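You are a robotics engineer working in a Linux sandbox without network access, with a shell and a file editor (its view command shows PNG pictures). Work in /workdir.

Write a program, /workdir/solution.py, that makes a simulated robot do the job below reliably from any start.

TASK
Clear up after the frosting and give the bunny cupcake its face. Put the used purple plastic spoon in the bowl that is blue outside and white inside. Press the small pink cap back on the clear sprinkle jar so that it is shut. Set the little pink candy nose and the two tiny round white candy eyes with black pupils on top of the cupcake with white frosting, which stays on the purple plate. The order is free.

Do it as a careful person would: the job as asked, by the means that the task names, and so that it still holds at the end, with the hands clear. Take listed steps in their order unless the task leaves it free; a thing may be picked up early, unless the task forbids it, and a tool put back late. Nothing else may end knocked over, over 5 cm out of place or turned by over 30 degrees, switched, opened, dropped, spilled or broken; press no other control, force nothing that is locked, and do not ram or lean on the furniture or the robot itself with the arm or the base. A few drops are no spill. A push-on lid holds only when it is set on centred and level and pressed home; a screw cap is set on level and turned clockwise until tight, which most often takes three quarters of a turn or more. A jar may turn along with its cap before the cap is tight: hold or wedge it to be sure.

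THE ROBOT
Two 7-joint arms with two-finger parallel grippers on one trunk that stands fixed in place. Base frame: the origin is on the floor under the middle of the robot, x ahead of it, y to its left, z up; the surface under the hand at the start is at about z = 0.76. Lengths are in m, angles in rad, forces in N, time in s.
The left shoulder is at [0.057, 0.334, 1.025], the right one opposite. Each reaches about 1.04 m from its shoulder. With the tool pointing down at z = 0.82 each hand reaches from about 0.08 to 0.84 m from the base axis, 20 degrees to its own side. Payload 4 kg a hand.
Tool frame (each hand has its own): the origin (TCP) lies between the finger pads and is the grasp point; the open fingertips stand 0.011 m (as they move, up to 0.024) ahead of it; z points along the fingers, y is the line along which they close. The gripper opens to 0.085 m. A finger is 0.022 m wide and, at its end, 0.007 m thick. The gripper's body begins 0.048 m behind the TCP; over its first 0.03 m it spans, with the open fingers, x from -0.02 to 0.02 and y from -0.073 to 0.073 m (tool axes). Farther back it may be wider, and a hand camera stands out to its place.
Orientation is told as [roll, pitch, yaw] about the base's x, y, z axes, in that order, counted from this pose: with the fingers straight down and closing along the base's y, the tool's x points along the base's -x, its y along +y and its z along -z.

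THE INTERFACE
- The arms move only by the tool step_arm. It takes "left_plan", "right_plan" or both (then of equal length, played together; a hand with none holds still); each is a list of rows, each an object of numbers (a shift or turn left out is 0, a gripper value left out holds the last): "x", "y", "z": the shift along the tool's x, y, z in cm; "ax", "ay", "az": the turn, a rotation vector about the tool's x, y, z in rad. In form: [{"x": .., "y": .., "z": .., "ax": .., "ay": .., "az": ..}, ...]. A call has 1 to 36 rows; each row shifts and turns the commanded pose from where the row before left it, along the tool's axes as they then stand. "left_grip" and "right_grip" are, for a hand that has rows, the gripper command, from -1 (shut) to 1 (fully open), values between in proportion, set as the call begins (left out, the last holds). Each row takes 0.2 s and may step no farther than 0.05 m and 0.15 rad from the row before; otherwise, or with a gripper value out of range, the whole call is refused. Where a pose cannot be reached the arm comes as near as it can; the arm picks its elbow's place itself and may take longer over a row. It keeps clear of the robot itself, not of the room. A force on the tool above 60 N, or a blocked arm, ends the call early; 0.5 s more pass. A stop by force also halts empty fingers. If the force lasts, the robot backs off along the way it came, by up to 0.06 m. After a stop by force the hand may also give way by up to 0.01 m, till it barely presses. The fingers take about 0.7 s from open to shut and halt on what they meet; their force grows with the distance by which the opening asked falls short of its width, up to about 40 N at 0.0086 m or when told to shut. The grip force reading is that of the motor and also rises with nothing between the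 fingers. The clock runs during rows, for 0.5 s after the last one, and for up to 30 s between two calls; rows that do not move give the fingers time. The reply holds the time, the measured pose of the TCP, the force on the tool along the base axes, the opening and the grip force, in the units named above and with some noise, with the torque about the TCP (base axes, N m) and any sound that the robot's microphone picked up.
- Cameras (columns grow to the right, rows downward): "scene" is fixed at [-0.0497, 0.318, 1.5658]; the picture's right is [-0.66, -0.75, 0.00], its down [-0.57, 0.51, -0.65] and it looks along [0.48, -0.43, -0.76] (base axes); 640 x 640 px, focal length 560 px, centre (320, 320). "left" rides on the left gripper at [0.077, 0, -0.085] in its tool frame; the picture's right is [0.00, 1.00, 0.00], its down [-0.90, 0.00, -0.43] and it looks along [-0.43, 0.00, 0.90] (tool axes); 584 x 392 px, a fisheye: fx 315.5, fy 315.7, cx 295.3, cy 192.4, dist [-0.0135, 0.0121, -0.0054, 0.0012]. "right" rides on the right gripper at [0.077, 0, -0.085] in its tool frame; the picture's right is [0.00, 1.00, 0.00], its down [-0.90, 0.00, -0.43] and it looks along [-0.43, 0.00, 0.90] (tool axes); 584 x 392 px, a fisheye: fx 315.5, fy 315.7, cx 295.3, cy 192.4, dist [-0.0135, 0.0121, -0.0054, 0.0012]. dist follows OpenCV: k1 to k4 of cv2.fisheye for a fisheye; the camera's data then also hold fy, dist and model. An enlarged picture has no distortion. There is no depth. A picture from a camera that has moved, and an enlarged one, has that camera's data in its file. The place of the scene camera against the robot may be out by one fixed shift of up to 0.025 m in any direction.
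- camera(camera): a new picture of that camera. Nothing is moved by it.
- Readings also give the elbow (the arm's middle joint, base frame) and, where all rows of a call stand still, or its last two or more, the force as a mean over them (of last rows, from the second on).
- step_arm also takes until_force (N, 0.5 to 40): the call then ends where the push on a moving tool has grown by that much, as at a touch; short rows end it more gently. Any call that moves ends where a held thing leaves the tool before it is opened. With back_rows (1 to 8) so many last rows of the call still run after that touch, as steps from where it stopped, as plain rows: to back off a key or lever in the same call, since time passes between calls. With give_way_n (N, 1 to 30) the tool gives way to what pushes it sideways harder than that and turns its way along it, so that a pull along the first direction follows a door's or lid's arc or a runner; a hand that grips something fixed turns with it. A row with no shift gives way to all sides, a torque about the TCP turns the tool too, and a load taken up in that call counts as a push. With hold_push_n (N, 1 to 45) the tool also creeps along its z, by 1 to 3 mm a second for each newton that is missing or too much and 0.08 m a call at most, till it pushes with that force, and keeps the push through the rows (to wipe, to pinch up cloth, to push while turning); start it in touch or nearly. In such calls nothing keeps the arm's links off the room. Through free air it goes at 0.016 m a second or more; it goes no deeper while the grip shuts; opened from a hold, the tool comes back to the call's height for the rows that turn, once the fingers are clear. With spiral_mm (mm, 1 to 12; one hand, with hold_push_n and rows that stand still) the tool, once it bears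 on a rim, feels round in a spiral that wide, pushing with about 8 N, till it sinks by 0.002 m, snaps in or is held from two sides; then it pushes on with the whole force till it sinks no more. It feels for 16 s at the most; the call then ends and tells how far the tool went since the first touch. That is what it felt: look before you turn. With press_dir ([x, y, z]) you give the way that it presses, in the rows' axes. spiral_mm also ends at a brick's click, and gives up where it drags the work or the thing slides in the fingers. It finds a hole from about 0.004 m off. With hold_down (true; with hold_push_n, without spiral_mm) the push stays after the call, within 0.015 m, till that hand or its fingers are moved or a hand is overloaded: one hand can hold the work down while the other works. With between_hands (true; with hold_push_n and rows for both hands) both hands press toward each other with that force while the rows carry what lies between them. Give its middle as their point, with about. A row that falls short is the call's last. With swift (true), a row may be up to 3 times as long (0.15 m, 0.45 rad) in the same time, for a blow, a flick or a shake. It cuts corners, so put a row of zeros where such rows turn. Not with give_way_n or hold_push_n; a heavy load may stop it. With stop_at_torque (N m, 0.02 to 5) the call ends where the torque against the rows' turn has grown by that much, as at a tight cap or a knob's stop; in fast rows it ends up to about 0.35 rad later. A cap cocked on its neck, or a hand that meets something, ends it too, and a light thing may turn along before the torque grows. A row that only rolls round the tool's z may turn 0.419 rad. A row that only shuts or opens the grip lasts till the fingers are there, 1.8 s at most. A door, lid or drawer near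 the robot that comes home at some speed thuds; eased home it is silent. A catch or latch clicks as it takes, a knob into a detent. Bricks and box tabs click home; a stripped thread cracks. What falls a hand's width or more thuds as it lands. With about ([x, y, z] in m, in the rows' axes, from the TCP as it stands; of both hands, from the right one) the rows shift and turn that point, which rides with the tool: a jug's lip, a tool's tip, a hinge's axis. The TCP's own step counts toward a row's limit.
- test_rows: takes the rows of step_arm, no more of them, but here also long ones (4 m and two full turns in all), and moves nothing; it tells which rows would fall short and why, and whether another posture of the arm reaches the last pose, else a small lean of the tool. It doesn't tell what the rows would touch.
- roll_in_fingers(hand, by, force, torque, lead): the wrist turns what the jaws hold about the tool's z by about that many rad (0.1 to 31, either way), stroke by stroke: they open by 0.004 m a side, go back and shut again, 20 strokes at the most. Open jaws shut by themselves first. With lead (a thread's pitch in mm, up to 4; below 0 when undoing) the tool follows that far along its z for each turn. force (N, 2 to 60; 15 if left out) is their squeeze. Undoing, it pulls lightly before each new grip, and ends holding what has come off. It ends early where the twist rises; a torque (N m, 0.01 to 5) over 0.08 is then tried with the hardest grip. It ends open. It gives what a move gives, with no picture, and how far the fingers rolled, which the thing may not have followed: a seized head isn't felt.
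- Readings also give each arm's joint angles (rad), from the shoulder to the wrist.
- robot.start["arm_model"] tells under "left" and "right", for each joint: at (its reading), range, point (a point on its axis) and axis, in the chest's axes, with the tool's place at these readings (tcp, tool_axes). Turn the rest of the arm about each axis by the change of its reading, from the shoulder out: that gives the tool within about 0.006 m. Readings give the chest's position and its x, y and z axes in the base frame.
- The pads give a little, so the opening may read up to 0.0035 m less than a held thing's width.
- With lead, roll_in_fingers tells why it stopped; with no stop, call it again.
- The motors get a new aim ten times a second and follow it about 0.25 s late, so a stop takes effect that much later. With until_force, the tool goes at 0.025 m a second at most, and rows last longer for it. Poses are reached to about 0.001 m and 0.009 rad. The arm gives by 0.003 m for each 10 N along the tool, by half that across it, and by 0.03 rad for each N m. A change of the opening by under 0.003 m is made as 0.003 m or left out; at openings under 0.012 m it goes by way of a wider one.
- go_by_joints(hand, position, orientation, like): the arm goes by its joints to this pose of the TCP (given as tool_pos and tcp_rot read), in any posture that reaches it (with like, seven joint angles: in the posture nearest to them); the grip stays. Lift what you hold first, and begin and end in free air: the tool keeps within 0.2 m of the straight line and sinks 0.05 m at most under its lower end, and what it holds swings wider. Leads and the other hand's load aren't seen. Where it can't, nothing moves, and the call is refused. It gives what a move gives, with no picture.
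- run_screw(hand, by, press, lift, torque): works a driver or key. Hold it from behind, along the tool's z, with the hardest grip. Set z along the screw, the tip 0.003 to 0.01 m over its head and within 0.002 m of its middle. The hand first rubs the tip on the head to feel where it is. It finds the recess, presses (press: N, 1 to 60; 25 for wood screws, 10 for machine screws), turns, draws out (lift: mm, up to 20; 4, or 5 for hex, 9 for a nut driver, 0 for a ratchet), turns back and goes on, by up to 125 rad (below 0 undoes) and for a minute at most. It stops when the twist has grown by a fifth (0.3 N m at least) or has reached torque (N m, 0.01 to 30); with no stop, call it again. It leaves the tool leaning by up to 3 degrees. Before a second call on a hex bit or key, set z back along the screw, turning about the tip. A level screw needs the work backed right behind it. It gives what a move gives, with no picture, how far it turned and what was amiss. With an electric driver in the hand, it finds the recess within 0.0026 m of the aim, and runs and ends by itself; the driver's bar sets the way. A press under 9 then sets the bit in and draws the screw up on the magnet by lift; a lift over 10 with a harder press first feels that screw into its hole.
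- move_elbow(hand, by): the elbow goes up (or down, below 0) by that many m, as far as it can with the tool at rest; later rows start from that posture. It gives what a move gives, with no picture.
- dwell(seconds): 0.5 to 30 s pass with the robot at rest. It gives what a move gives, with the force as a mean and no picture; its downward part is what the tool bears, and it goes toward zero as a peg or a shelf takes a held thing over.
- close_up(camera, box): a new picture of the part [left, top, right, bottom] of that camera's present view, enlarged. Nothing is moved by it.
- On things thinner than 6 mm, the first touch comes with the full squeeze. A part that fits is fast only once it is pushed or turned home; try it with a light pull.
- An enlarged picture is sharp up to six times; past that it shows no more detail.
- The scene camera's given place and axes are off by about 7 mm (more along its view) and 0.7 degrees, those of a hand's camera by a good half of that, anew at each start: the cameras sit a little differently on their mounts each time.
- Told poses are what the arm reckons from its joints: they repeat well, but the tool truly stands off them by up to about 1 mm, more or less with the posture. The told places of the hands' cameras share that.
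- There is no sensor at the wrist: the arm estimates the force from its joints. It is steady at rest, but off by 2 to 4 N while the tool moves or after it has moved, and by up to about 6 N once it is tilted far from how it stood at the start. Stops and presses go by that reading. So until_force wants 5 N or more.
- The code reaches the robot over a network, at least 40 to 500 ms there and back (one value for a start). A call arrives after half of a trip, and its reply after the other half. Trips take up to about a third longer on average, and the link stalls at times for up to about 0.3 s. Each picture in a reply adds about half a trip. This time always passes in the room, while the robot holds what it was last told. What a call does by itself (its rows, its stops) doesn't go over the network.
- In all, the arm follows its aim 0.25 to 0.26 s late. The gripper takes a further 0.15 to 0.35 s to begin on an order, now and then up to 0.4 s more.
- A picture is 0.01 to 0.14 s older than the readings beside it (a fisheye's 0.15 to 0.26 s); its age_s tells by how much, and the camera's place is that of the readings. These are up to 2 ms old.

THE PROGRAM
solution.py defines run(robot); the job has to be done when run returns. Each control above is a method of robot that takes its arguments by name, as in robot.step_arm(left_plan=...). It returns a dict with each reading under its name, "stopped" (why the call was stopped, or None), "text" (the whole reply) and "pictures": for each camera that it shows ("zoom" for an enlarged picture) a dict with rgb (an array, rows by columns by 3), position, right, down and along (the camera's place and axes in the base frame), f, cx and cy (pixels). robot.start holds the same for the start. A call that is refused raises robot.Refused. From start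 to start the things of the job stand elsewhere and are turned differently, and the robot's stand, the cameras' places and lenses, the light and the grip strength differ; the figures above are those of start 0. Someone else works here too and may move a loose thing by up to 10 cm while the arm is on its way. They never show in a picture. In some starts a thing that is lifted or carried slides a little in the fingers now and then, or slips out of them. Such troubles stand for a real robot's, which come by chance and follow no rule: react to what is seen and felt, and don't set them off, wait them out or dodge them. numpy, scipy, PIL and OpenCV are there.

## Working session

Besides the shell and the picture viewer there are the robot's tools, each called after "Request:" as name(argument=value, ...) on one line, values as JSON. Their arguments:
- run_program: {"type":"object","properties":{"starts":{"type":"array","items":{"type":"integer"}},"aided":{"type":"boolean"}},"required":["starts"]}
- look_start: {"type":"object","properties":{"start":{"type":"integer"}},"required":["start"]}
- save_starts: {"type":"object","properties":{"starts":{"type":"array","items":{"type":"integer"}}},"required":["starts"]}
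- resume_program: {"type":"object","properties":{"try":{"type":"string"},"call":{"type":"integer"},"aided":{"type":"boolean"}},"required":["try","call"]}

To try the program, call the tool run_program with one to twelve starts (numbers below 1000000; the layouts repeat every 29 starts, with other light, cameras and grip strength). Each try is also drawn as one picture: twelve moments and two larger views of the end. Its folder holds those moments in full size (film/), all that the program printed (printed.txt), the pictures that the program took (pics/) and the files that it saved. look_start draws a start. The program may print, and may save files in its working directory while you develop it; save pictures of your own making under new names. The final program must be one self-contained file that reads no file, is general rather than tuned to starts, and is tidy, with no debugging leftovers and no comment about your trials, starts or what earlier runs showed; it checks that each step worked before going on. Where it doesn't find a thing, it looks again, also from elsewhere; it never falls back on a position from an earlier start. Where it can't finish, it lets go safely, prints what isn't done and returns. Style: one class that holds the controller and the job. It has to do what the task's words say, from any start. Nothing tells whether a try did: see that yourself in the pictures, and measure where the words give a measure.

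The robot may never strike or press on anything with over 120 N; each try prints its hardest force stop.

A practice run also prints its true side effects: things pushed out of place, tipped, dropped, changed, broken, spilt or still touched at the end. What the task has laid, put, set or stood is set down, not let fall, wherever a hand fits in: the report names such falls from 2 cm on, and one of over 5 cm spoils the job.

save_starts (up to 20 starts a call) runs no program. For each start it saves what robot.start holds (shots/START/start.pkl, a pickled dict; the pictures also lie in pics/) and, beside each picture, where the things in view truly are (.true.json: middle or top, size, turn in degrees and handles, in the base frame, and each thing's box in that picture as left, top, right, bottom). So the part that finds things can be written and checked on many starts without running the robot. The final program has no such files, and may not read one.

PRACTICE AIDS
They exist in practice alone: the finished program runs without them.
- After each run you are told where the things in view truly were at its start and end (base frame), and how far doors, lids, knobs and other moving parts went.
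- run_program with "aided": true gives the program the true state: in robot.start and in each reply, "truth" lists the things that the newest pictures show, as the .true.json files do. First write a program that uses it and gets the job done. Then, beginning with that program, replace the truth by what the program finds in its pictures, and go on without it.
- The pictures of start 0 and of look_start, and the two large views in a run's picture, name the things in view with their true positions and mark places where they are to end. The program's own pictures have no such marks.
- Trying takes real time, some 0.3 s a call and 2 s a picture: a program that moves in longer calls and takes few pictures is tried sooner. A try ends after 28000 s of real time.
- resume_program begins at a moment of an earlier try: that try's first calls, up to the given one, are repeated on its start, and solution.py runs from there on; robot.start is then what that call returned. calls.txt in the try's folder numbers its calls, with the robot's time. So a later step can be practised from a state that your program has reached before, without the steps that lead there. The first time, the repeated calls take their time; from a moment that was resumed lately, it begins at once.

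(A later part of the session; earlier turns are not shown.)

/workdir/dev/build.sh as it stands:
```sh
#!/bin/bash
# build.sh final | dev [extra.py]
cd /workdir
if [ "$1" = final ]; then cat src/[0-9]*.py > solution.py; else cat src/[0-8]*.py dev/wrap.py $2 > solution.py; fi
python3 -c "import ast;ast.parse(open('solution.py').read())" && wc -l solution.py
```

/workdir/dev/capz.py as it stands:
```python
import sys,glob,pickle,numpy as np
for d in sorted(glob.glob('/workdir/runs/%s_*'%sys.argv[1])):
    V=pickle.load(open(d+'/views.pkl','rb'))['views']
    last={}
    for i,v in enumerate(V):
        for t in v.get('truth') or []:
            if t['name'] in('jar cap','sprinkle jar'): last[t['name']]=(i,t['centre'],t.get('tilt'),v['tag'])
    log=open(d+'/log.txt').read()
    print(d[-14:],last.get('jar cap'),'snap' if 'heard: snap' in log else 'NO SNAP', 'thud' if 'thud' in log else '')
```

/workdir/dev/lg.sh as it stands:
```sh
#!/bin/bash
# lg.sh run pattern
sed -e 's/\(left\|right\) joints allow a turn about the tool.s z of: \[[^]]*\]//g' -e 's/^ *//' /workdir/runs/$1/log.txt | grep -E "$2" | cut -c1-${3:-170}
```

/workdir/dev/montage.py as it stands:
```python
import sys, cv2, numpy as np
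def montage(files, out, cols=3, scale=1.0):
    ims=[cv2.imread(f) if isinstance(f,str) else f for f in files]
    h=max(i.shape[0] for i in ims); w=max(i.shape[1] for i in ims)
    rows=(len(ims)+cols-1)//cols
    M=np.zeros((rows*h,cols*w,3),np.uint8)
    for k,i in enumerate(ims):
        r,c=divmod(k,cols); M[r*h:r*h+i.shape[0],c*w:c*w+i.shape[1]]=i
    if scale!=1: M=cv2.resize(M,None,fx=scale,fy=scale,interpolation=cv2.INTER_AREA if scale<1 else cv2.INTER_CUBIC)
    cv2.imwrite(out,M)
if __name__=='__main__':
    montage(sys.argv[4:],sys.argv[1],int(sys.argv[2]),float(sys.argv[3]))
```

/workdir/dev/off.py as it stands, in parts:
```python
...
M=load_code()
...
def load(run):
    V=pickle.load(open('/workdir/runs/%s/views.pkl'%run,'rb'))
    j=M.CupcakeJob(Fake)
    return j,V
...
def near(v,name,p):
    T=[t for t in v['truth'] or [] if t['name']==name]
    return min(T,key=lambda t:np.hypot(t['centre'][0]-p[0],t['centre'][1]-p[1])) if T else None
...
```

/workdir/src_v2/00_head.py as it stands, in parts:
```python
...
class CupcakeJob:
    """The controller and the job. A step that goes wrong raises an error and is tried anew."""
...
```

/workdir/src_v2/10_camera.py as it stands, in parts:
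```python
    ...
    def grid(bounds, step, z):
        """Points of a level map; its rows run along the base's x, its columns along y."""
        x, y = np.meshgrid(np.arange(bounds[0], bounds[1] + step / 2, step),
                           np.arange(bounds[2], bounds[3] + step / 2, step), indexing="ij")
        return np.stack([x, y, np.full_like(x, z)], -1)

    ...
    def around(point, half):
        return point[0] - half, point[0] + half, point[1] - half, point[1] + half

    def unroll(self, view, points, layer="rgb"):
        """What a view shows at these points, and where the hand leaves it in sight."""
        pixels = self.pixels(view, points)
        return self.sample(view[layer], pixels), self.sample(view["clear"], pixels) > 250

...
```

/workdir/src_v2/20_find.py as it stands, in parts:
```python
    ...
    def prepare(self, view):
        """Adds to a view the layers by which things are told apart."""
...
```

View /workdir/tmp/m1.png

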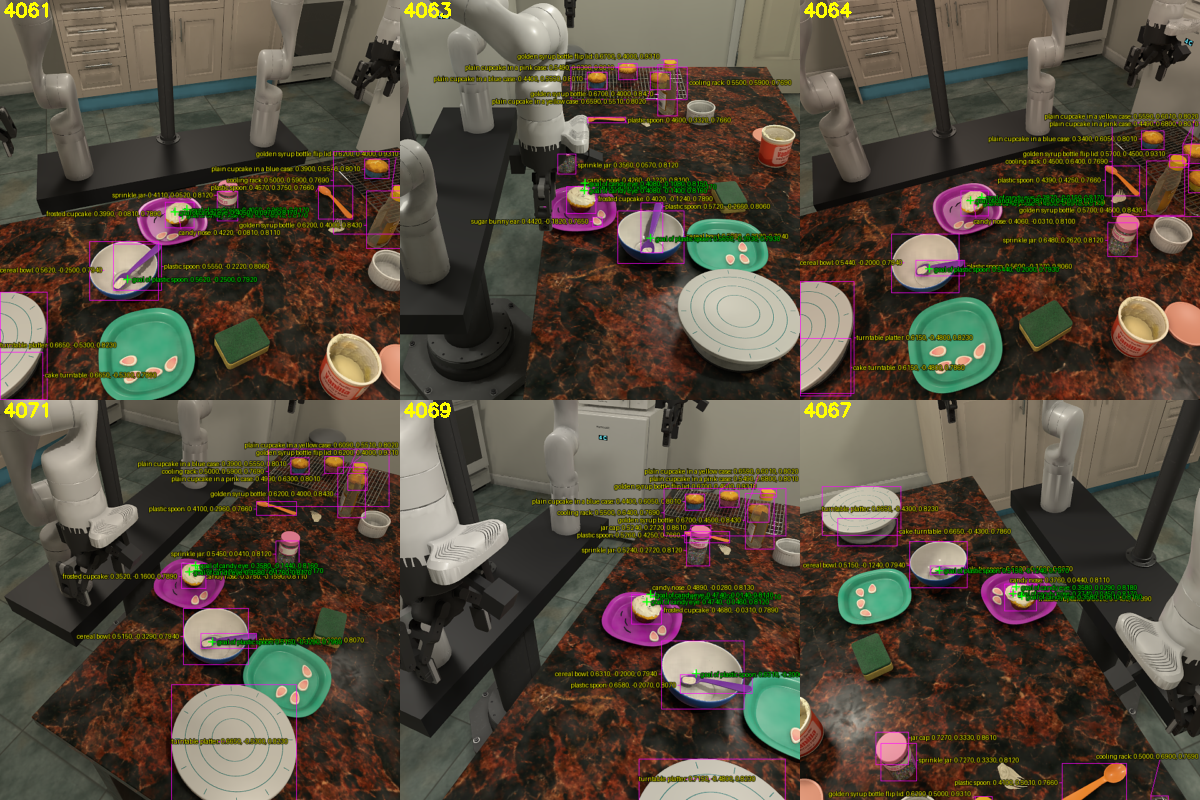

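```bash
cd /workdir; python3 - <<'E'
import sys; sys.path.insert(0,'/workdir/dev')
import cv2,glob
from montage import montage
ims=[]
for n in ('080_zoom','105_zoom','131_zoom','168_zoom'):
    im=cv2.resize(cv2.imread('/workdir/runs/048_start4069/pics/%s.png'%n),(400,400)); cv2.putText(im,n,(3,16),0,0.6,(0,255,255),2); ims.append(im)
for f in sorted(glob.glob('/workdir/runs/048_start4063/film/*.png'))[7:9]:
    im=cv2.resize(cv2.imread(f),(400,400)); cv2.putText(im,'4063 '+f[-11:],(3,16),0,0.6,(0,255,255),2); ims.append(im)
montage(ims,'/workdir/tmp/m1.png',3,1)
E
sed -n '95,104p;120,131p;150,168p' runs/048_start4069/calls.txt | cut -c1-160
```

```text
95 200.9 s step_arm
96 201.2 s close_up
97 205.9 s step_arm
98 207.9 s step_arm
99 208.2 s camera
100 210.7 s step_arm
101 212.6 s step_arm
102 214.7 s step_arm
103 217.1 s step_arm
104 217.3 s camera
120 247.0 s step_arm
121 248.6 s step_arm
122 252.0 s step_arm
123 253.9 s step_arm
124 255.9 s step_arm
125 258.0 s step_arm
126 260.0 s step_arm
127 262.0 s step_arm
128 264.8 s step_arm
129 265.1 s close_up
130 272.0 s step_arm
131 274.0 s step_arm
150 313.0 s step_arm
151 314.1 s step_arm
152 316.3 s step_arm
153 318.3 s step_arm
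154 323.5 s step_arm
155 325.4 s step_arm
156 325.7 s camera
157 329.6 s step_arm
158 333.4 s step_arm
159 335.4 s step_arm
160 338.5 s step_arm
161 340.4 s step_arm
162 342.7 s step_arm
163 343.0 s camera
164 343.7 s camera
165 349.0 s step_arm
```

View /workdir/tmp/m1.png

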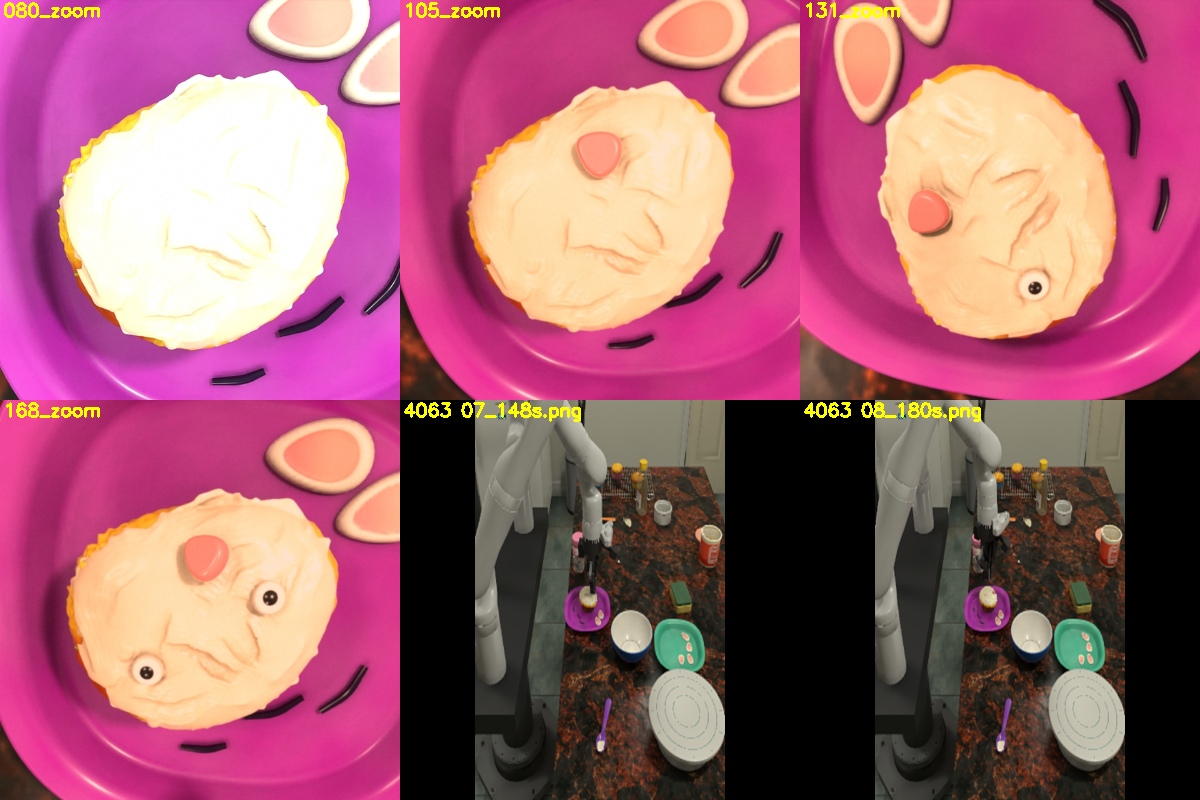

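```bash
cd /workdir; dev/build.sh dev; rm -f runs/047_*/views.pkl.bak; python3 -c "print([n%29 for n in range(4072,4079)])"
```

```text
1567 solution.py
[12, 13, 14, 15, 16, 17, 18]
```

Request:
run_program(starts=[4069,4072,4073,4074,4075,4076,4077,4078], aided=true)

```text
start 4069: the program ran to its end; ended at 327 s after 154 calls; force stops 0; side effects: none; picture: runs/049_start4069/film.png
truly, at the start (base frame, m): plastic spoon middle [0.39, -0.275, 0.766], turned 161.0 degrees; cereal bowl middle [0.631, -0.2, 0.794], turned 90.0 degrees; sprinkle jar middle [0.523, 0.275, 0.812], turned 93.0 degrees; candy nose middle [0.65, 0.084, 0.762], turned 62.0 degrees; frosted cupcake middle [0.468, -0.031, 0.789]; jar cap middle [0.48, 0.19, 0.765], turned 90.0 degrees; golden syrup bottle flip lid middle [0.67, 0.45, 0.931], turned to -0.0 degrees (shut 0.0, open 150.0); liquorice whisker middle [0.444, -0.093, 0.764], turned 150.0 degrees; liquorice whisker middle [0.432, -0.068, 0.764], turned 120.0 degrees; sugar bunny ear middle [0.508, -0.089, 0.765], turned 114.0 degrees; plastic plate middle [0.466, -0.05, 0.77], turned 93.0 degrees; liquorice whisker middle [0.411, -0.044, 0.764], turned 90.0 degrees; plastic spoon middle [0.526, 0.425, 0.766], turned -174.0 degrees; sugar bunny ear middle [0.52, -0.062, 0.765], turned 98.0 degrees; golden syrup bottle middle [0.67, 0.45, 0.843], turned 110.0 degrees; ramekin middle [0.775, 0.395, 0.783], turned 90.0 degrees
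truly, at the end (base frame, m): plastic spoon middle [0.657, -0.206, 0.808], turned 164.0 degrees; cereal bowl middle [0.631, -0.2, 0.794], turned 90.0 degrees; sprinkle jar middle [0.524, 0.272, 0.812], turned 93.0 degrees; candy nose middle [0.49, -0.032, 0.811], turned 61.0 degrees; frosted cupcake middle [0.468, -0.031, 0.789]; candy eye middle [0.453, -0.02, 0.812], turned 95.0 degrees; candy eye middle [0.458, -0.051, 0.811], turned 1.0 degrees; plain cupcake in a blue case middle [0.44, 0.605, 0.801]; jar cap middle [0.524, 0.272, 0.861], turned 89.0 degrees; plastic spoon middle [0.526, 0.425, 0.766], turned -174.0 degrees; golden syrup bottle flip lid middle [0.67, 0.45, 0.931], turned to -0.0 degrees (shut 0.0, open 150.0); cooling rack middle [0.55, 0.64, 0.769], turned -180.0 degrees; plain cupcake in a pink case middle [0.549, 0.68, 0.801]; golden syrup bottle middle [0.67, 0.45, 0.843], turned 110.0 degrees; plain cupcake in a yellow case middle [0.659, 0.601, 0.802]; turntable platter middle [0.715, -0.48, 0.823], turned to 0.0 degrees (shut 0.0, open 360.0)
truly, parts that move: golden syrup bottle flip lid turns from 0 (shut) to 150 (open) degrees: -0 at the start, -0 to -0 on the way, -0 at the end; turntable platter turns from 0 (shut) to 360 (open) degrees: 0 at the start, 0 to 0 on the way, 0 at the end

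start 4072: the program ran to its end; ended at 303 s after 155 calls; force stops 0; side effects: none; picture: runs/049_start4072/film.png
truly, at the start (base frame, m): plastic spoon middle [0.437, -0.433, 0.766], turned -29.0 degrees; cereal bowl middle [0.381, -0.28, 0.794], turned -179.0 degrees; sprinkle jar middle [0.766, 0.168, 0.812], turned -121.0 degrees; candy nose middle [0.562, -0.085, 0.762], turned 59.0 degrees; frosted cupcake middle [0.352, -0.075, 0.789]; jar cap middle [0.43, 0.19, 0.765], turned 90.0 degrees; sugar bunny ear middle [0.392, -0.133, 0.765], turned 114.0 degrees; liquorice whisker middle [0.328, -0.137, 0.764], turned 150.0 degrees; sugar bunny ear middle [0.404, -0.106, 0.765], turned 98.0 degrees; plastic plate middle [0.35, -0.094, 0.77], turned 93.0 degrees; liquorice whisker middle [0.316, -0.112, 0.764], turned 120.0 degrees; liquorice whisker middle [0.295, -0.088, 0.764], turned 90.0 degrees; golden syrup bottle flip lid middle [0.62, 0.45, 0.931], turned to -0.0 degrees (shut 0.0, open 150.0)
truly, at the end (base frame, m): plastic spoon middle [0.376, -0.256, 0.808], turned -77.0 degrees; cereal bowl middle [0.381, -0.28, 0.794], turned -179.0 degrees; sprinkle jar middle [0.766, 0.166, 0.812], turned -121.0 degrees; candy nose middle [0.376, -0.074, 0.811], turned 63.0 degrees; frosted cupcake middle [0.352, -0.075, 0.789]; candy eye middle [0.358, -0.091, 0.813], turned 178.0 degrees; candy eye middle [0.357, -0.059, 0.812], turned 149.0 degrees; plain cupcake in a blue case middle [0.39, 0.605, 0.801]; golden syrup bottle flip lid middle [0.62, 0.45, 0.931], turned to -0.0 degrees (shut 0.0, open 150.0); plastic spoon middle [0.41, 0.381, 0.766], turned -174.0 degrees; golden syrup bottle middle [0.62, 0.45, 0.843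], turned 110.0 degrees; cooling rack middle [0.5, 0.64, 0.769], turned -180.0 degrees; plain cupcake in a pink case middle [0.499, 0.68, 0.801]; plain cupcake in a yellow case middle [0.609, 0.601, 0.802]; turntable platter middle [0.665, -0.48, 0.823], turned to 0.0 degrees (shut 0.0, open 360.0); cake turntable middle [0.665, -0.48, 0.786], turned 90.0 degrees
truly, parts that move: golden syrup bottle flip lid turns from 0 (shut) to 150 (open) degrees: -0 at the start, -0 to -0 on the way, -0 at the end; turntable platter turns from 0 (shut) to 360 (open) degrees: 0 at the start, 0 to 0 on the way, 0 at the end

start 4073: the program ran to its end; ended at 294 s after 155 calls; force stops 0; side effects: none; picture: runs/049_start4073/film.png
truly, at the start (base frame, m): plastic spoon middle [0.317, -0.291, 0.766], turned 163.0 degrees; cereal bowl middle [0.519, -0.25, 0.794], turned 90.0 degrees; sprinkle jar middle [0.742, 0.074, 0.812], turned 91.0 degrees; candy nose middle [0.564, -0.085, 0.762], turned 53.0 degrees; frosted cupcake middle [0.356, -0.081, 0.789]; candy eye middle [0.633, 0.169, 0.762], turned -8.0 degrees; candy eye middle [0.64, 0.194, 0.762], turned -97.0 degrees; jar cap middle [0.38, 0.14, 0.765], turned 90.0 degrees; golden syrup bottle flip lid middle [0.57, 0.4, 0.931], turned to -0.0 degrees (shut 0.0, open 150.0); golden syrup bottle middle [0.57, 0.4, 0.843], turned 110.0 degrees; sugar bunny ear middle [0.396, -0.139, 0.765], turned 114.0 degrees; plastic spoon middle [0.414, 0.375, 0.766], turned -174.0 degrees; sugar bunny ear middle [0.408, -0.112, 0.765], turned 98.0 degrees; liquorice whisker middle [0.332, -0.143, 0.764], turned 150.0 degrees; plastic plate middle [0.354, -0.1, 0.77], turned 93.0 degrees; liquorice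 whisker middle [0.32, -0.118, 0.764], turned 120.0 degrees
truly, at the end (base frame, m): plastic spoon middle [0.545, -0.255, 0.808], turned 167.0 degrees; cereal bowl middle [0.519, -0.25, 0.794], turned 90.0 degrees; sprinkle jar middle [0.745, 0.074, 0.812], turned 89.0 degrees; candy nose middle [0.379, -0.081, 0.811], turned 55.0 degrees; frosted cupcake middle [0.356, -0.081, 0.789]; candy eye middle [0.362, -0.065, 0.812], turned -104.0 degrees; candy eye middle [0.362, -0.098, 0.813], turned -134.0 degrees; plain cupcake in a pink case middle [0.449, 0.63, 0.801]; plastic spoon middle [0.414, 0.375, 0.766], turned -174.0 degrees; cooling rack middle [0.45, 0.59, 0.769], turned -180.0 degrees; plain cupcake in a yellow case middle [0.559, 0.551, 0.802]; turntable platter middle [0.615, -0.53, 0.823], turned to 0.0 degrees (shut 0.0, open 360.0); cake turntable middle [0.615, -0.53, 0.786], turned 90.0 degrees; ramekin middle [0.675, 0.345, 0.783], turned 90.0 degrees; liquorice whisker middle [0.332, -0.143, 0.764], turned 150.0 degrees; sugar bunny ear middle [0.396, -0.139, 0.765], turned 114.0 degrees
truly, parts that move: golden syrup bottle flip lid turns from 0 (shut) to 150 (open) degrees: -0 at the start, -0 to -0 on the way, -0 at the end; turntable platter turns from 0 (shut) to 360 (open) degrees: 0 at the start, 0 to 0 on the way, 0 at the end

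start 4074: the program ran to its end; ended at 335 s after 159 calls; force stops 0; side effects: none; picture: runs/049_start4074/film.png
truly, at the start (base frame, m): plastic spoon middle [0.42, -0.361, 0.766], turned 66.0 degrees; cereal bowl middle [0.478, -0.146, 0.794], turned -3.0 degrees; sprinkle jar middle [0.511, 0.387, 0.812], turned 15.0 degrees; candy nose middle [0.493, 0.025, 0.762], turned 166.0 degrees; frosted cupcake middle [0.352, 0.065, 0.789]; golden syrup bottle flip lid middle [0.62, 0.5, 0.931], turned to -0.0 degrees (shut 0.0, open 150.0); jar cap middle [0.43, 0.24, 0.765], turned 90.0 degrees; golden syrup bottle middle [0.62, 0.5, 0.843], turned 110.0 degrees; sugar bunny ear middle [0.392, 0.007, 0.765], turned 114.0 degrees; sugar bunny ear middle [0.404, 0.034, 0.765], turned 98.0 degrees; liquorice whisker middle [0.328, 0.003, 0.764], turned 150.0 degrees; plastic plate middle [0.35, 0.046, 0.77], turned 93.0 degrees; liquorice whisker middle [0.316, 0.028, 0.764], turned 120.0 degrees; plastic spoon middle [0.41, 0.521, 0.766], turned -174.0 degrees; liquorice whisker middle [0.295, 0.052, 0.764], turned 90.0 degrees; plastic plate middle [0.695, -0.094, 0.77], turned 86.0 degrees
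truly, at the end (base frame, m): plastic spoon middle [0.489, -0.172, 0.806], turned 112.0 degrees; cereal bowl middle [0.478, -0.146, 0.794], turned -3.0 degrees; sprinkle jar middle [0.511, 0.386, 0.812], turned 16.0 degrees; candy nose middle [0.374, 0.064, 0.811], turned 170.0 degrees; frosted cupcake middle [0.352, 0.065, 0.789]; candy eye middle [0.358, 0.082, 0.812], turned 72.0 degrees; candy eye middle [0.357, 0.048, 0.813], turned -64.0 degrees; jar cap middle [0.511, 0.386, 0.861], turned 112.0 degrees; plastic spoon middle [0.41, 0.521, 0.766], turned -174.0 degrees; plain cupcake in a blue case middle [0.39, 0.654, 0.801]; golden syrup bottle middle [0.62, 0.5, 0.843], turned 110.0 degrees; cooling rack middle [0.5, 0.69, 0.769], turned 180.0 degrees; plain cupcake in a pink case middle [0.5, 0.73, 0.801]; turntable platter middle [0.665, -0.43, 0.823], turned to 0.0 degrees (shut 0.0, open 360.0); plain cupcake in a yellow case middle [0.61, 0.651, 0.802]
truly, parts that move: golden syrup bottle flip lid turns from 0 (shut) to 150 (open) degrees: -0 at the start, -0 to -0 on the way, -0 at the end; turntable platter turns from 0 (shut) to 360 (open) degrees: 0 at the start, 0 to 0 on the way, 0 at the end

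start 4075: the program ran to its end; ended at 338 s after 178 calls; force stops 0; side effects: none; picture: runs/049_start4075/film.png
truly, at the start (base frame, m): plastic spoon middle [0.393, -0.498, 0.766], turned 89.0 degrees; cereal bowl middle [0.515, -0.272, 0.794], turned 90.0 degrees; sprinkle jar middle [0.601, 0.212, 0.812], turned -38.0 degrees; candy nose middle [0.703, 0.074, 0.762], turned 135.0 degrees; frosted cupcake middle [0.352, -0.103, 0.789]; sugar bunny ear middle [0.392, -0.161, 0.765], turned 114.0 degrees; jar cap middle [0.43, 0.19, 0.765], turned 90.0 degrees; sugar bunny ear middle [0.404, -0.134, 0.765], turned 98.0 degrees; liquorice whisker middle [0.328, -0.165, 0.764], turned 150.0 degrees; plastic plate middle [0.35, -0.122, 0.77], turned 93.0 degrees; liquorice whisker middle [0.316, -0.14, 0.764], turned 120.0 degrees; golden syrup bottle flip lid middle [0.62, 0.45, 0.931], turned to -0.0 degrees (shut 0.0, open 150.0); plastic spoon middle [0.41, 0.353, 0.766], turned -174.0 degrees; golden syrup bottle middle [0.62, 0.45, 0.843], turned 110.0 degrees; plastic plate middle [0.695, -0.262, 0.77], turned 86.0 degrees
truly, at the end (base frame, m): plastic spoon middle [0.518, -0.299, 0.807], turned 96.0 degrees; cereal bowl middle [0.515, -0.272, 0.794], turned 90.0 degrees; sprinkle jar middle [0.602, 0.205, 0.812], turned -39.0 degrees; candy nose middle [0.375, -0.102, 0.811], turned 130.0 degrees; frosted cupcake middle [0.352, -0.103, 0.789]; candy eye middle [0.359, -0.088, 0.812], turned 155.0 degrees; candy eye middle [0.357, -0.118, 0.812], turned 175.0 degrees; plain cupcake in a blue case middle [0.39, 0.605, 0.801]; golden syrup bottle flip lid middle [0.62, 0.45, 0.931], turned to -0.0 degrees (shut 0.0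, open 150.0); plastic spoon middle [0.41, 0.353, 0.766], turned -174.0 degrees; golden syrup bottle middle [0.62, 0.45, 0.843], turned 110.0 degrees; cooling rack middle [0.5, 0.64, 0.769], turned -180.0 degrees; plain cupcake in a pink case middle [0.499, 0.68, 0.801]; plain cupcake in a yellow case middle [0.609, 0.601, 0.802]; turntable platter middle [0.665, -0.48, 0.823], turned to 0.0 degrees (shut 0.0, open 360.0); jar cap middle [0.602, 0.205, 0.861], turned 107.0 degrees
truly, parts that move: golden syrup bottle flip lid turns from 0 (shut) to 150 (open) degrees: -0 at the start, -0 to -0 on the way, -0 at the end; turntable platter turns from 0 (shut) to 360 (open) degrees: 0 at the start, 0 to 0 on the way, 0 at the end
At the nose: stopped in row 3 (left hand): the held thing left the tool; the commanded pose is now the measured one

start 4076: the program ran to its end; ended at 326 s after 166 calls; force stops 0; side effects: none; picture: runs/049_start4076/film.png
truly, at the start (base frame, m): plastic spoon middle [0.336, -0.234, 0.766], turned -114.0 degrees; cereal bowl middle [0.592, -0.2, 0.794], turned 90.0 degrees; sprinkle jar middle [0.736, 0.17, 0.812], turned 46.0 degrees; candy nose middle [0.596, 0.145, 0.762], turned -97.0 degrees; frosted cupcake middle [0.429, -0.031, 0.789]; candy eye middle [0.722, 0.071, 0.762], turned 130.0 degrees; candy eye middle [0.701, 0.239, 0.762], turned -119.0 degrees; jar cap middle [0.43, 0.19, 0.765], turned 90.0 degrees; liquorice whisker middle [0.405, -0.093, 0.764], turned 150.0 degrees; sugar bunny ear middle [0.469, -0.089, 0.765], turned 114.0 degrees; liquorice whisker middle [0.393, -0.068, 0.764], turned 120.0 degrees; plastic plate middle [0.427, -0.05, 0.77], turned 93.0 degrees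; sugar bunny ear middle [0.481, -0.062, 0.765], turned 98.0 degrees; golden syrup bottle flip lid middle [0.62, 0.45, 0.931], turned to -0.0 degrees (shut 0.0, open 150.0); plastic spoon middle [0.487, 0.425, 0.766], turned -174.0 degrees; golden syrup bottle middle [0.62, 0.45, 0.843], turned 110.0 degrees
truly, at the end (base frame, m): plastic spoon middle [0.602, -0.174, 0.807], turned -114.0 degrees; cereal bowl middle [0.592, -0.2, 0.794], turned 90.0 degrees; sprinkle jar middle [0.735, 0.165, 0.812], turned 50.0 degrees; candy nose middle [0.452, -0.031, 0.811], turned -99.0 degrees; frosted cupcake middle [0.429, -0.031, 0.789]; candy eye middle [0.435, -0.014, 0.812], turned 131.0 degrees; candy eye middle [0.435, -0.048, 0.813], turned 18.0 degrees; plain cupcake in a blue case middle [0.39, 0.605, 0.801]; plastic spoon middle [0.487, 0.425, 0.766], turned -174.0 degrees; cooling rack middle [0.5, 0.64, 0.769], turned -180.0 degrees; plain cupcake in a pink case middle [0.499, 0.68, 0.801]; turntable platter middle [0.665, -0.48, 0.823], turned to 0.0 degrees (shut 0.0, open 360.0); cake turntable middle [0.665, -0.48, 0.786], turned 90.0 degrees
truly, parts that move: golden syrup bottle flip lid turns from 0 (shut) to 150 (open) degrees: -0 at the start, -0 to -0 on the way, -0 at the end; turntable platter turns from 0 (shut) to 360 (open) degrees: 0 at the start, 0 to 0 on the way, 0 at the end

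start 4077: the program ran to its end; ended at 416 s after 212 calls; force stops 0; side effects: none; picture: runs/049_start4077/film.png
truly, at the start (base frame, m): plastic spoon middle [0.463, -0.346, 0.766], turned -103.0 degrees; cereal bowl middle [0.597, -0.2, 0.794], turned 90.0 degrees; sprinkle jar middle [0.584, 0.215, 0.812], turned -30.0 degrees; candy nose middle [0.613, 0.141, 0.762], turned 43.0 degrees; frosted cupcake middle [0.434, -0.031, 0.789]; jar cap middle [0.48, 0.19, 0.765], turned 90.0 degrees; golden syrup bottle flip lid middle [0.67, 0.45, 0.931], turned to -0.0 degrees (shut 0.0, open 150.0); sugar bunny ear middle [0.474, -0.089, 0.765], turned 114.0 degrees; liquorice whisker middle [0.41, -0.093, 0.764], turned 150.0 degrees; sugar bunny ear middle [0.486, -0.062, 0.765], turned 98.0 degrees; plastic plate middle [0.432, -0.05, 0.77], turned 93.0 degrees; liquorice whisker middle [0.398, -0.068, 0.764], turned 120.0 degrees; plastic spoon middle [0.492, 0.425, 0.766], turned -174.0 degrees; liquorice whisker middle [0.377, -0.044, 0.764], turned 90.0 degrees; golden syrup bottle middle [0.67, 0.45, 0.843], turned 110.0 degrees; plastic plate middle [0.777, -0.19, 0.77], turned 86.0 degrees
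truly, at the end (base frame, m): plastic spoon middle [0.602, -0.174, 0.808], turned -100.0 degrees; cereal bowl middle [0.597, -0.2, 0.794], turned 90.0 degrees; sprinkle jar middle [0.588, 0.212, 0.812], turned -30.0 degrees; candy nose middle [0.457, -0.033, 0.811], turned 47.0 degrees; frosted cupcake middle [0.434, -0.031, 0.789]; candy eye middle [0.442, -0.016, 0.812], turned -97.0 degrees; candy eye middle [0.441, -0.048, 0.813], turned 143.0 degrees; plain cupcake in a blue case middle [0.44, 0.604, 0.801]; plastic spoon middle [0.492, 0.425, 0.766], turned -174.0 degrees; golden syrup bottle flip lid middle [0.67, 0.45, 0.931], turned to -0.0 degrees (shut 0.0, open 150.0); cooling rack middle [0.55, 0.64, 0.769], turned 180.0 degrees; plain cupcake in a pink case middle [0.55, 0.68, 0.801]; golden syrup bottle middle [0.67, 0.45, 0.843], turned 110.0 degrees; jar cap middle [0.588, 0.212, 0.861], turned 90.0 degrees; plain cupcake in a yellow case middle [0.66, 0.601, 0.802]; turntable platter middle [0.715, -0.48, 0.823], turned to 0.0 degrees (shut 0.0, open 360.0)
truly, parts that move: golden syrup bottle flip lid turns from 0 (shut) to 150 (open) degrees: -0 at the start, -0 to -0 on the way, -0 at the end; turntable platter turns from 0 (shut) to 360 (open) degrees: 0 at the start, 0 to 0 on the way, 0 at the end
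At the eye: the eye has been moved, or is hidden from this side

start 4078: the program ran to its end; ended at 326 s after 156 calls; force stops 0; side effects: none; picture: runs/049_start4078/film.png
truly, at the start (base frame, m): plastic spoon middle [0.419, -0.435, 0.766], turned -56.0 degrees; cereal bowl middle [0.565, -0.248, 0.794], turned -172.0 degrees; sprinkle jar middle [0.648, 0.114, 0.812], turned -117.0 degrees; candy nose middle [0.651, -0.041, 0.762], turned 64.0 degrees; frosted cupcake middle [0.424, -0.031, 0.789]; candy eye middle [0.687, 0.001, 0.762], turned 132.0 degrees; candy eye middle [0.545, -0.051, 0.762], turned -156.0 degrees; jar cap middle [0.43, 0.19, 0.765], turned 90.0 degrees; golden syrup bottle flip lid middle [0.62, 0.45, 0.931], turned to -0.0 degrees (shut 0.0, open 150.0); plastic plate middle [0.422, -0.05, 0.77], turned 93.0 degrees; sugar bunny ear middle [0.476, -0.062, 0.765], turned 98.0 degrees; liquorice whisker middle [0.388, -0.068, 0.764], turned 120.0 degrees; liquorice whisker middle [0.4, -0.093, 0.764], turned 150.0 degrees; sugar bunny ear middle [0.464, -0.089, 0.765], turned 114.0 degrees; plastic spoon middle [0.482, 0.425, 0.766], turned -174.0 degrees; golden syrup bottle middle [0.62, 0.45, 0.843], turned 110.0 degrees
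truly, at the end (base frame, m): plastic spoon middle [0.561, -0.222, 0.808], turned -82.0 degrees; cereal bowl middle [0.565, -0.248, 0.794], turned -172.0 degrees; sprinkle jar middle [0.65, 0.11, 0.812], turned -117.0 degrees; candy nose middle [0.446, -0.03, 0.811], turned 64.0 degrees; frosted cupcake middle [0.424, -0.031, 0.789]; candy eye middle [0.43, -0.046, 0.812], turned -154.0 degrees; candy eye middle [0.429, -0.017, 0.812], turned -27.0 degrees; turntable platter middle [0.665, -0.48, 0.823], turned to 0.0 degrees (shut 0.0, open 360.0); cake turntable middle [0.665, -0.48, 0.786], turned 90.0 degrees
truly, parts that move: golden syrup bottle flip lid turns from 0 (shut) to 150 (open) degrees: -0 at the start, -0 to -0 on the way, -0 at the end; turntable platter turns from 0 (shut) to 360 (open) degrees: 0 at the start, 0 to 0 on the way, 0 at the end
```

```bash
cd /workdir/dev; python3 capz.py 049; ./lg.sh 049_start4069 '< read_face|< candies .*nose|> add_candy' 330 | tail -22; cat t_face.py | head -50; ls ../runs/*/views.pkl | wc -l; ls ../runs/*/views.pkl | sed 's/.*runs.//; s/.views.pkl//' | tr '\n' ' '
```

```text
/049_start4069 (50, [0.524, 0.272, 0.861], 0, 'stow_spoon/pick/measure') snap 
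/049_start4072 (34, [0.766, 0.166, 0.861], 0, 'add_candy/pick/measure') snap 
/049_start4073 (42, [0.745, 0.074, 0.861], 0, 'add_candy/pick/measure') snap 
/049_start4074 (54, [0.511, 0.386, 0.861], 0, 'stow_spoon') snap 
/049_start4075 (49, [0.602, 0.205, 0.861], 0, 'add_candy/pick/measure') snap 
/049_start4076 (47, [0.735, 0.165, 0.861], 0, 'add_candy/read_face') snap 
/049_start4077 (82, [0.588, 0.212, 0.861], 0, 'add_candy/read_face') snap 
/049_start4078 (46, [0.65, 0.11, 0.861], 0, 'add_candy/read_face') snap 
> add_candy nose
< read_face None {'nose': 0, 'eye': 0} cpu1.2
< candies ([0.6492 0.0830 0.7625]) ERR[nose] mm [-0.8 -1. ] z 0.762 tilt 0 cpu0.0
< candies ([0.6496 0.0829 0.7625]) ERR[nose] mm [-0.4 -1.1] z 0.762 tilt 0 cpu0.0
< candies ([0.4890 -0.0332 0.8120]) ERR[nose] mm [-1.  -1.2] z 0.811 tilt 13 cpu0.2
< candies ([0.4606 -0.0399 0.8120], [0.4889 -0.0337 0.8120], [0.4558 -0.0025 0.8120], [0.5012 -0.0311 0.8120] ..) ERR[nose] mm [-29.4  -7.9] z 0.811 tilt 13 ERR[nose] mm [-1.1 -1.7] z 0.811 tilt 13 ERR[nose] mm [-34.2  29.5] z 0.811 tilt 13 ERR[nose] mm [11.2  0.9] z 0.811 tilt 13 ERR[nose] mm [-11.5  32.3] z 0.811 tilt 13 cpu0.
< read_face None {'nose': 2, 'eye': 0} cpu1.1
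> add_candy eye
< candies ([0.4589 -0.0280 0.8120], [0.4753 -0.0393 0.8120], [0.4692 -0.0199 0.8120], [0.4619 -0.0215 0.8120] ..) ERR[nose] mm [-31.1   4. ] z 0.811 tilt 13 ERR[nose] mm [-14.7  -7.3] z 0.811 tilt 13 ERR[nose] mm [-20.8  12.1] z 0.811 tilt 13 ERR[nose] mm [-28.1  10.5] z 0.811 tilt 13 ERR[nose] mm [-30.9  -7.3] z 0.811 tilt 13 E
< candies ([0.4648 -0.0253 0.8120], [0.4894 -0.0328 0.8120]) ERR[nose] mm [-25.2   6.7] z 0.811 tilt 13 ERR[nose] mm [-0.6 -0.8] z 0.811 tilt 13 cpu0.2
< read_face None {'nose': 10, 'eye': 1} cpu1.3
> add_candy eye
< candies ([0.4584 -0.0267 0.8120], [0.4590 -0.0408 0.8120], [0.4661 -0.0449 0.8120], [0.4490 -0.0286 0.8120] ..) ERR[nose] mm [-31.6   5.3] z 0.811 tilt 13 ERR[nose] mm [-31.   -8.8] z 0.811 tilt 13 ERR[nose] mm [-23.9 -12.9] z 0.811 tilt 13 ERR[nose] mm [-41.    3.4] z 0.811 tilt 13 ERR[nose] mm [-31.1 -16.7] z 0.811 tilt 13 E
< candies ([0.4595 -0.0404 0.8120], [0.4884 -0.0323 0.8120], [0.4582 -0.0497 0.8120], [0.4396 -0.0242 0.8120] ..) ERR[nose] mm [-30.5  -8.4] z 0.811 tilt 13 ERR[nose] mm [-1.6 -0.3] z 0.811 tilt 13 ERR[nose] mm [-31.8 -17.7] z 0.811 tilt 13 ERR[nose] mm [-50.4   7.8] z 0.811 tilt 13 ERR[nose] mm [-40.2 -22.3] z 0.811 tilt 13 ERR
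< read_face None {'nose': 13, 'eye': 2} cpu1.3
from off import *
import os
names={'nose':'candy nose','eye':'candy eye'}
for run in sys.argv[1:]:
    f='/workdir/runs/%s/views.pkl'%run
    if not os.path.exists(f): continue
    D=pickle.load(open(f,'rb'))
    if not isinstance(D,dict) or 'gain' not in D: continue
    j=M.CupcakeJob(Fake); j.mount,j.gain=D['mount'],D['gain']
    for i,v in enumerate(D['views']):
        if v['tag'].endswith('read_face') and 'dist' not in v:
            cake=near(v,'frosted cupcake',[0,0])
            if cake is None: continue
            v=j.prepare(dict(v))
            top=np.append(cake['centre'][:2],M.TABLE+0.052)
            out=[]
            for part in names:
                for p in j.candies(v,part,top,0.036):
                    t=near(v,names[part],p)
                    pts=j.grid(j.around(p,0.015),0.0005,p[2])
                    w=j.share([v],'white',pts,(0.0075,0.0095))[0][30,30]
                    out.append('%s z%.3f d%.0f off%.0f plate %.2f white %.2f'%(part,t['centre'][2] if t else 0,1000*j.apart(t['centre'],p) if t else -1,1000*j.apart(p,top),j.amount(v,'plate',p,0.01),w))
            print(run,i,' | '.join(out))
56
004_start29 004_start3 005_start12 005_start29 005_start3 006_start12 007_start29 008_start29 009_start29 010_start1 010_start10 010_start37 010_start8 011_start11 011_start31 011_start34 011_start35 011_start4 011_start42 011_start44 011_start7 014_start29 014_start5 014_start6 016_start36 016_start4 016_start40 016_start41 016_start45 016_start46 019_start30 020_start13 023_start39 027_start11 033_start145012 034_start58001 047_start302 047_start309 047_start310 047_start311 047_start312 047_start313 047_start314 047_start315 047_start316 047_start317 047_start318 047_start341 049_start4069 049_start4072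 049_start4073 049_start4074 049_start4075 049_start4076 049_start4077 049_start4078 
```

```bash
cd /workdir/dev; cat runs/048_start4069/pics/105_zoom.json 2>/dev/null; cat ../runs/048_start4069/pics/105_zoom.json | head -c 700; echo; ls ../runs | sed 's/_start.*//' | uniq -c | tr '\n' ' ' | tr -s ' '; cat > t_face2.py <<'E'
from off import *
import glob,os
np.set_printoptions(precision=2,suppress=True)
for f in sorted(glob.glob('/workdir/runs/04[79]_*/views.pkl')):
    run=f.split('/')[-2]; D=pickle.load(open(f,'rb')); j=M.CupcakeJob(Fake); j.mount,j.gain=D['mount'],D['gain']
    done=set()
    for i,v in enumerate(D['views']):
        if v['tag'].endswith('read_face') and 'dist' not in v:
            cake=near(v,'frosted cupcake',[0,0]); n=near(v,'candy nose',cake['centre'])
            if n is None or n['centre'][2]<0.8 or v['hand'] in done: continue
            done.add(v['hand']); v=j.prepare(dict(v))
            top=np.append(cake['centre'][:2],M.TABLE+0.052); P=j.grid(j.around(top,0.022),0.0005,top[2]); rgb=j.unroll(v,P)[0].astype(float)
            far=np.linalg.norm((P-n['centre'])[...,:2],axis=-1); fro=(far>0.009)&(np.linalg.norm((P-top)[...,:2],axis=-1)<0.022)
            Q=j.grid(j.around(n['centre'],0.003),0.0005,top[2]); nz=j.unroll(v,Q)[0].reshape(-1,3)
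            print(run[9:],v['hand'][0],'gain',j.gain[v['hand']],'frost',np.median(rgb[fro],0),'nose',np.median(nz,0),'salmon %.2f'%j.unroll(v,P,'salmon')[0][fro].mean())
E
python3 t_face2.py
```

```text
{"position": [0.4998, -0.031, 0.9554], "right": [-0.0262, -0.9997, -0.003], "down": [-0.9034, 0.0224, 0.4282], "along": [-0.428, 0.014, -0.9037], "f": 783.7, "cx": 273.9, "cy": 502.2, "age_s": 0.166}
 1 003 2 004 3 005 1 006 1 007 1 008 1 009 4 010 8 011 1 012 4 013 3 014 4 015 8 016 3 017 2 018 2 019 2 020 1 021 1 022 2 023 4 024 1 025 6 026 11 027 2 028 12 029 2 030 12 031 10 032 1 033 1 034 1 035 4 036 4 037 12 038 12 039 10 040 2 041 1 042 1 043 1 044 6 045 6 046 12 047 12 048 8 049 302 r gain [0.88 0.97 1.22] frost [255. 255. 214.] nose [255. 201. 170.] salmon 0.00
302 l gain [0.88 1.01 1.16] frost [251. 234. 183.] nose [254. 175. 154.] salmon 0.00
309 r gain [0.86 1.01 1.18] frost [244. 226. 183.] nose [244. 169. 150.] salmon 0.00
309 l gain [0.88 1.   1.16] frost [254. 241. 198.] nose [254. 182. 166.] salmon 0.00
310 r gain [0.88 1.01 1.15] frost [255. 255. 235.] nose [255. 209. 188.] salmon 0.00
310 l gain [0.87 1.01 1.17] frost [255. 255. 223.] nose [255. 201. 181.] salmon 0.00
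311 l gain [0.9  1.   1.13] frost [242. 237. 206.] nose [242. 175. 161.] salmon 0.00
312 r gain [0.94 0.97 1.1 ] frost [170. 159. 122.] nose [195. 111.  98.] salmon 0.00
312 l gain [0.93 0.99 1.09] frost [254. 250. 205.] nose [255. 183. 170.] salmon 0.00
313 r gain [0.99 0.98 1.03] frost [255. 255. 236.] nose [255. 189. 181.] salmon 0.00
313 l gain [0.94 0.98 1.1 ] frost [250. 241. 197.] nose [255. 173. 159.] salmon 0.00
314 l gain [0.88 0.98 1.18] frost [240. 230. 187.] nose [241. 168. 148.] salmon 0.00
315 l gain [0.85 1.01 1.19] frost [255. 252. 207.] nose [255. 177. 158.] salmon 0.00
316 l gain [0.89 1.   1.14] frost [237. 232. 197.] nose [238. 167. 151.] salmon 0.00
317 l gain [0.86 1.02 1.16] frost [243. 223. 175.] nose [250. 158. 140.] salmon 0.00
317 r gain [0.9  0.99 1.14] frost [197. 186. 146.] nose [205. 134. 120.] salmon 0.00
318 l gain [0.88 1.   1.15] frost [254. 243. 195.] nose [252. 146. 126.] salmon 0.00
341 l gain [0.9  0.99 1.13] frost [251. 228. 178.] nose [255. 148. 128.] salmon 0.00
4069 l gain [0.76 1.07 1.35] frost [255. 239. 184.] nose [255. 171. 142.] salmon 0.00
4072 r gain [0.95 0.96 1.1 ] frost [237. 240. 208.] nose [238. 181. 166.] salmon 0.00
4072 l gain [0.9  0.99 1.14] frost [244. 236. 201.] nose [244. 180. 164.] salmon 0.00
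4073 r gain [0.89 1.   1.15] frost [246. 226. 178.] nose [249. 160. 142.] salmon 0.00
4073 l gain [0.87 1.01 1.16] frost [254. 243. 189.] nose [255. 180. 160.] salmon 0.00
4074 l gain [0.92 0.97 1.13] frost [255. 254. 227.] nose [255. 195. 181.] salmon 0.00
4075 l gain [0.92 1.   1.1 ] frost [254. 254. 226.] nose [254. 207. 192.] salmon 0.00
4075 r gain [0.9  0.99 1.13] frost [255. 248. 205.] nose [255. 191. 175.] salmon 0.00
4076 l gain [0.99 0.98 1.04] frost [250. 254. 237.] nose [251. 193. 187.] salmon 0.00
4077 l gain [0.94 0.97 1.09] frost [255. 255. 249.] nose [255. 209. 197.] salmon 0.00
4077 r gain [0.95 0.99 1.06] frost [254. 254. 222.] nose [255. 205. 192.] salmon 0.00
4078 r gain [0.92 0.99 1.1 ] frost [251. 251. 219.] nose [251. 186. 171.] salmon 0.00
4078 l gain [0.92 0.98 1.12] frost [234. 239. 214.] nose [234. 182. 170.] salmon 0.00
```

```bash
cd /workdir/dev; cat > t_face3.py <<'E'
from off import *
np.set_printoptions(precision=2,suppress=True)
run='049_start4069'; D=pickle.load(open('/workdir/runs/%s/views.pkl'%run,'rb')); j=M.CupcakeJob(Fake); j.mount,j.gain=D['mount'],D['gain']; ims=[]
for i,v in enumerate(D['views']):
    if 'read_face' in v['tag']:
        cake=near(v,'frosted cupcake',[0,0]); n=near(v,'candy nose',cake['centre']); v=j.prepare(dict(v))
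        top=np.append(cake['centre'][:2],M.TABLE+0.052); P=j.grid(j.around(top,0.045),0.0003,top[2]); rgb=j.unroll(v,P)[0]
        fro=(np.linalg.norm((P-top)[...,:2],axis=-1)<0.022)
        nz=np.median(j.unroll(v,j.grid(j.around(n['centre'],0.003),0.0005,top[2]))[0].reshape(-1,3),0) if n else 0
        print(i,v['hand'],'dist' in v,np.median(rgb[fro],0),nz,'salmon %.2f'%j.unroll(v,P,'salmon')[0][fro].mean())
        if v['hand']=='left' and len(ims)<12: ims+= [rgb[...,::-1].copy(),cv2.cvtColor((j.unroll(v,P,'salmon')[0]*255).astype(np.uint8),cv2.COLOR_GRAY2BGR)]
montage(ims,'/workdir/tmp/m1.png',4,1)
E
python3 t_face3.py
```

```text
21 right True [255. 255. 238.] [0. 0. 0.] salmon 0.00
22 right False [255. 255. 233.] [0. 0. 0.] salmon 0.00
23 right True [255. 250. 210.] [0. 0. 0.] salmon 0.00
28 left True [255. 212. 158.] [255. 147. 122.] salmon 0.07
29 left False [255. 238. 183.] [255. 171. 142.] salmon 0.04
30 left True [255. 215. 161.] [255. 150. 124.] salmon 0.06
36 left True [254. 188. 136.] [255. 132. 107.] salmon 0.29
37 left False [255. 201. 146.] [255. 140. 115.] salmon 0.12
38 left True [255. 212. 154.] [255. 150. 123.] salmon 0.07
44 left True [255. 212. 159.] [255. 150. 124.] salmon 0.10
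45 left False [255. 214. 164.] [255. 152. 126.] salmon 0.08
46 left True [255. 219. 164.] [255. 155. 128.] salmon 0.08
```

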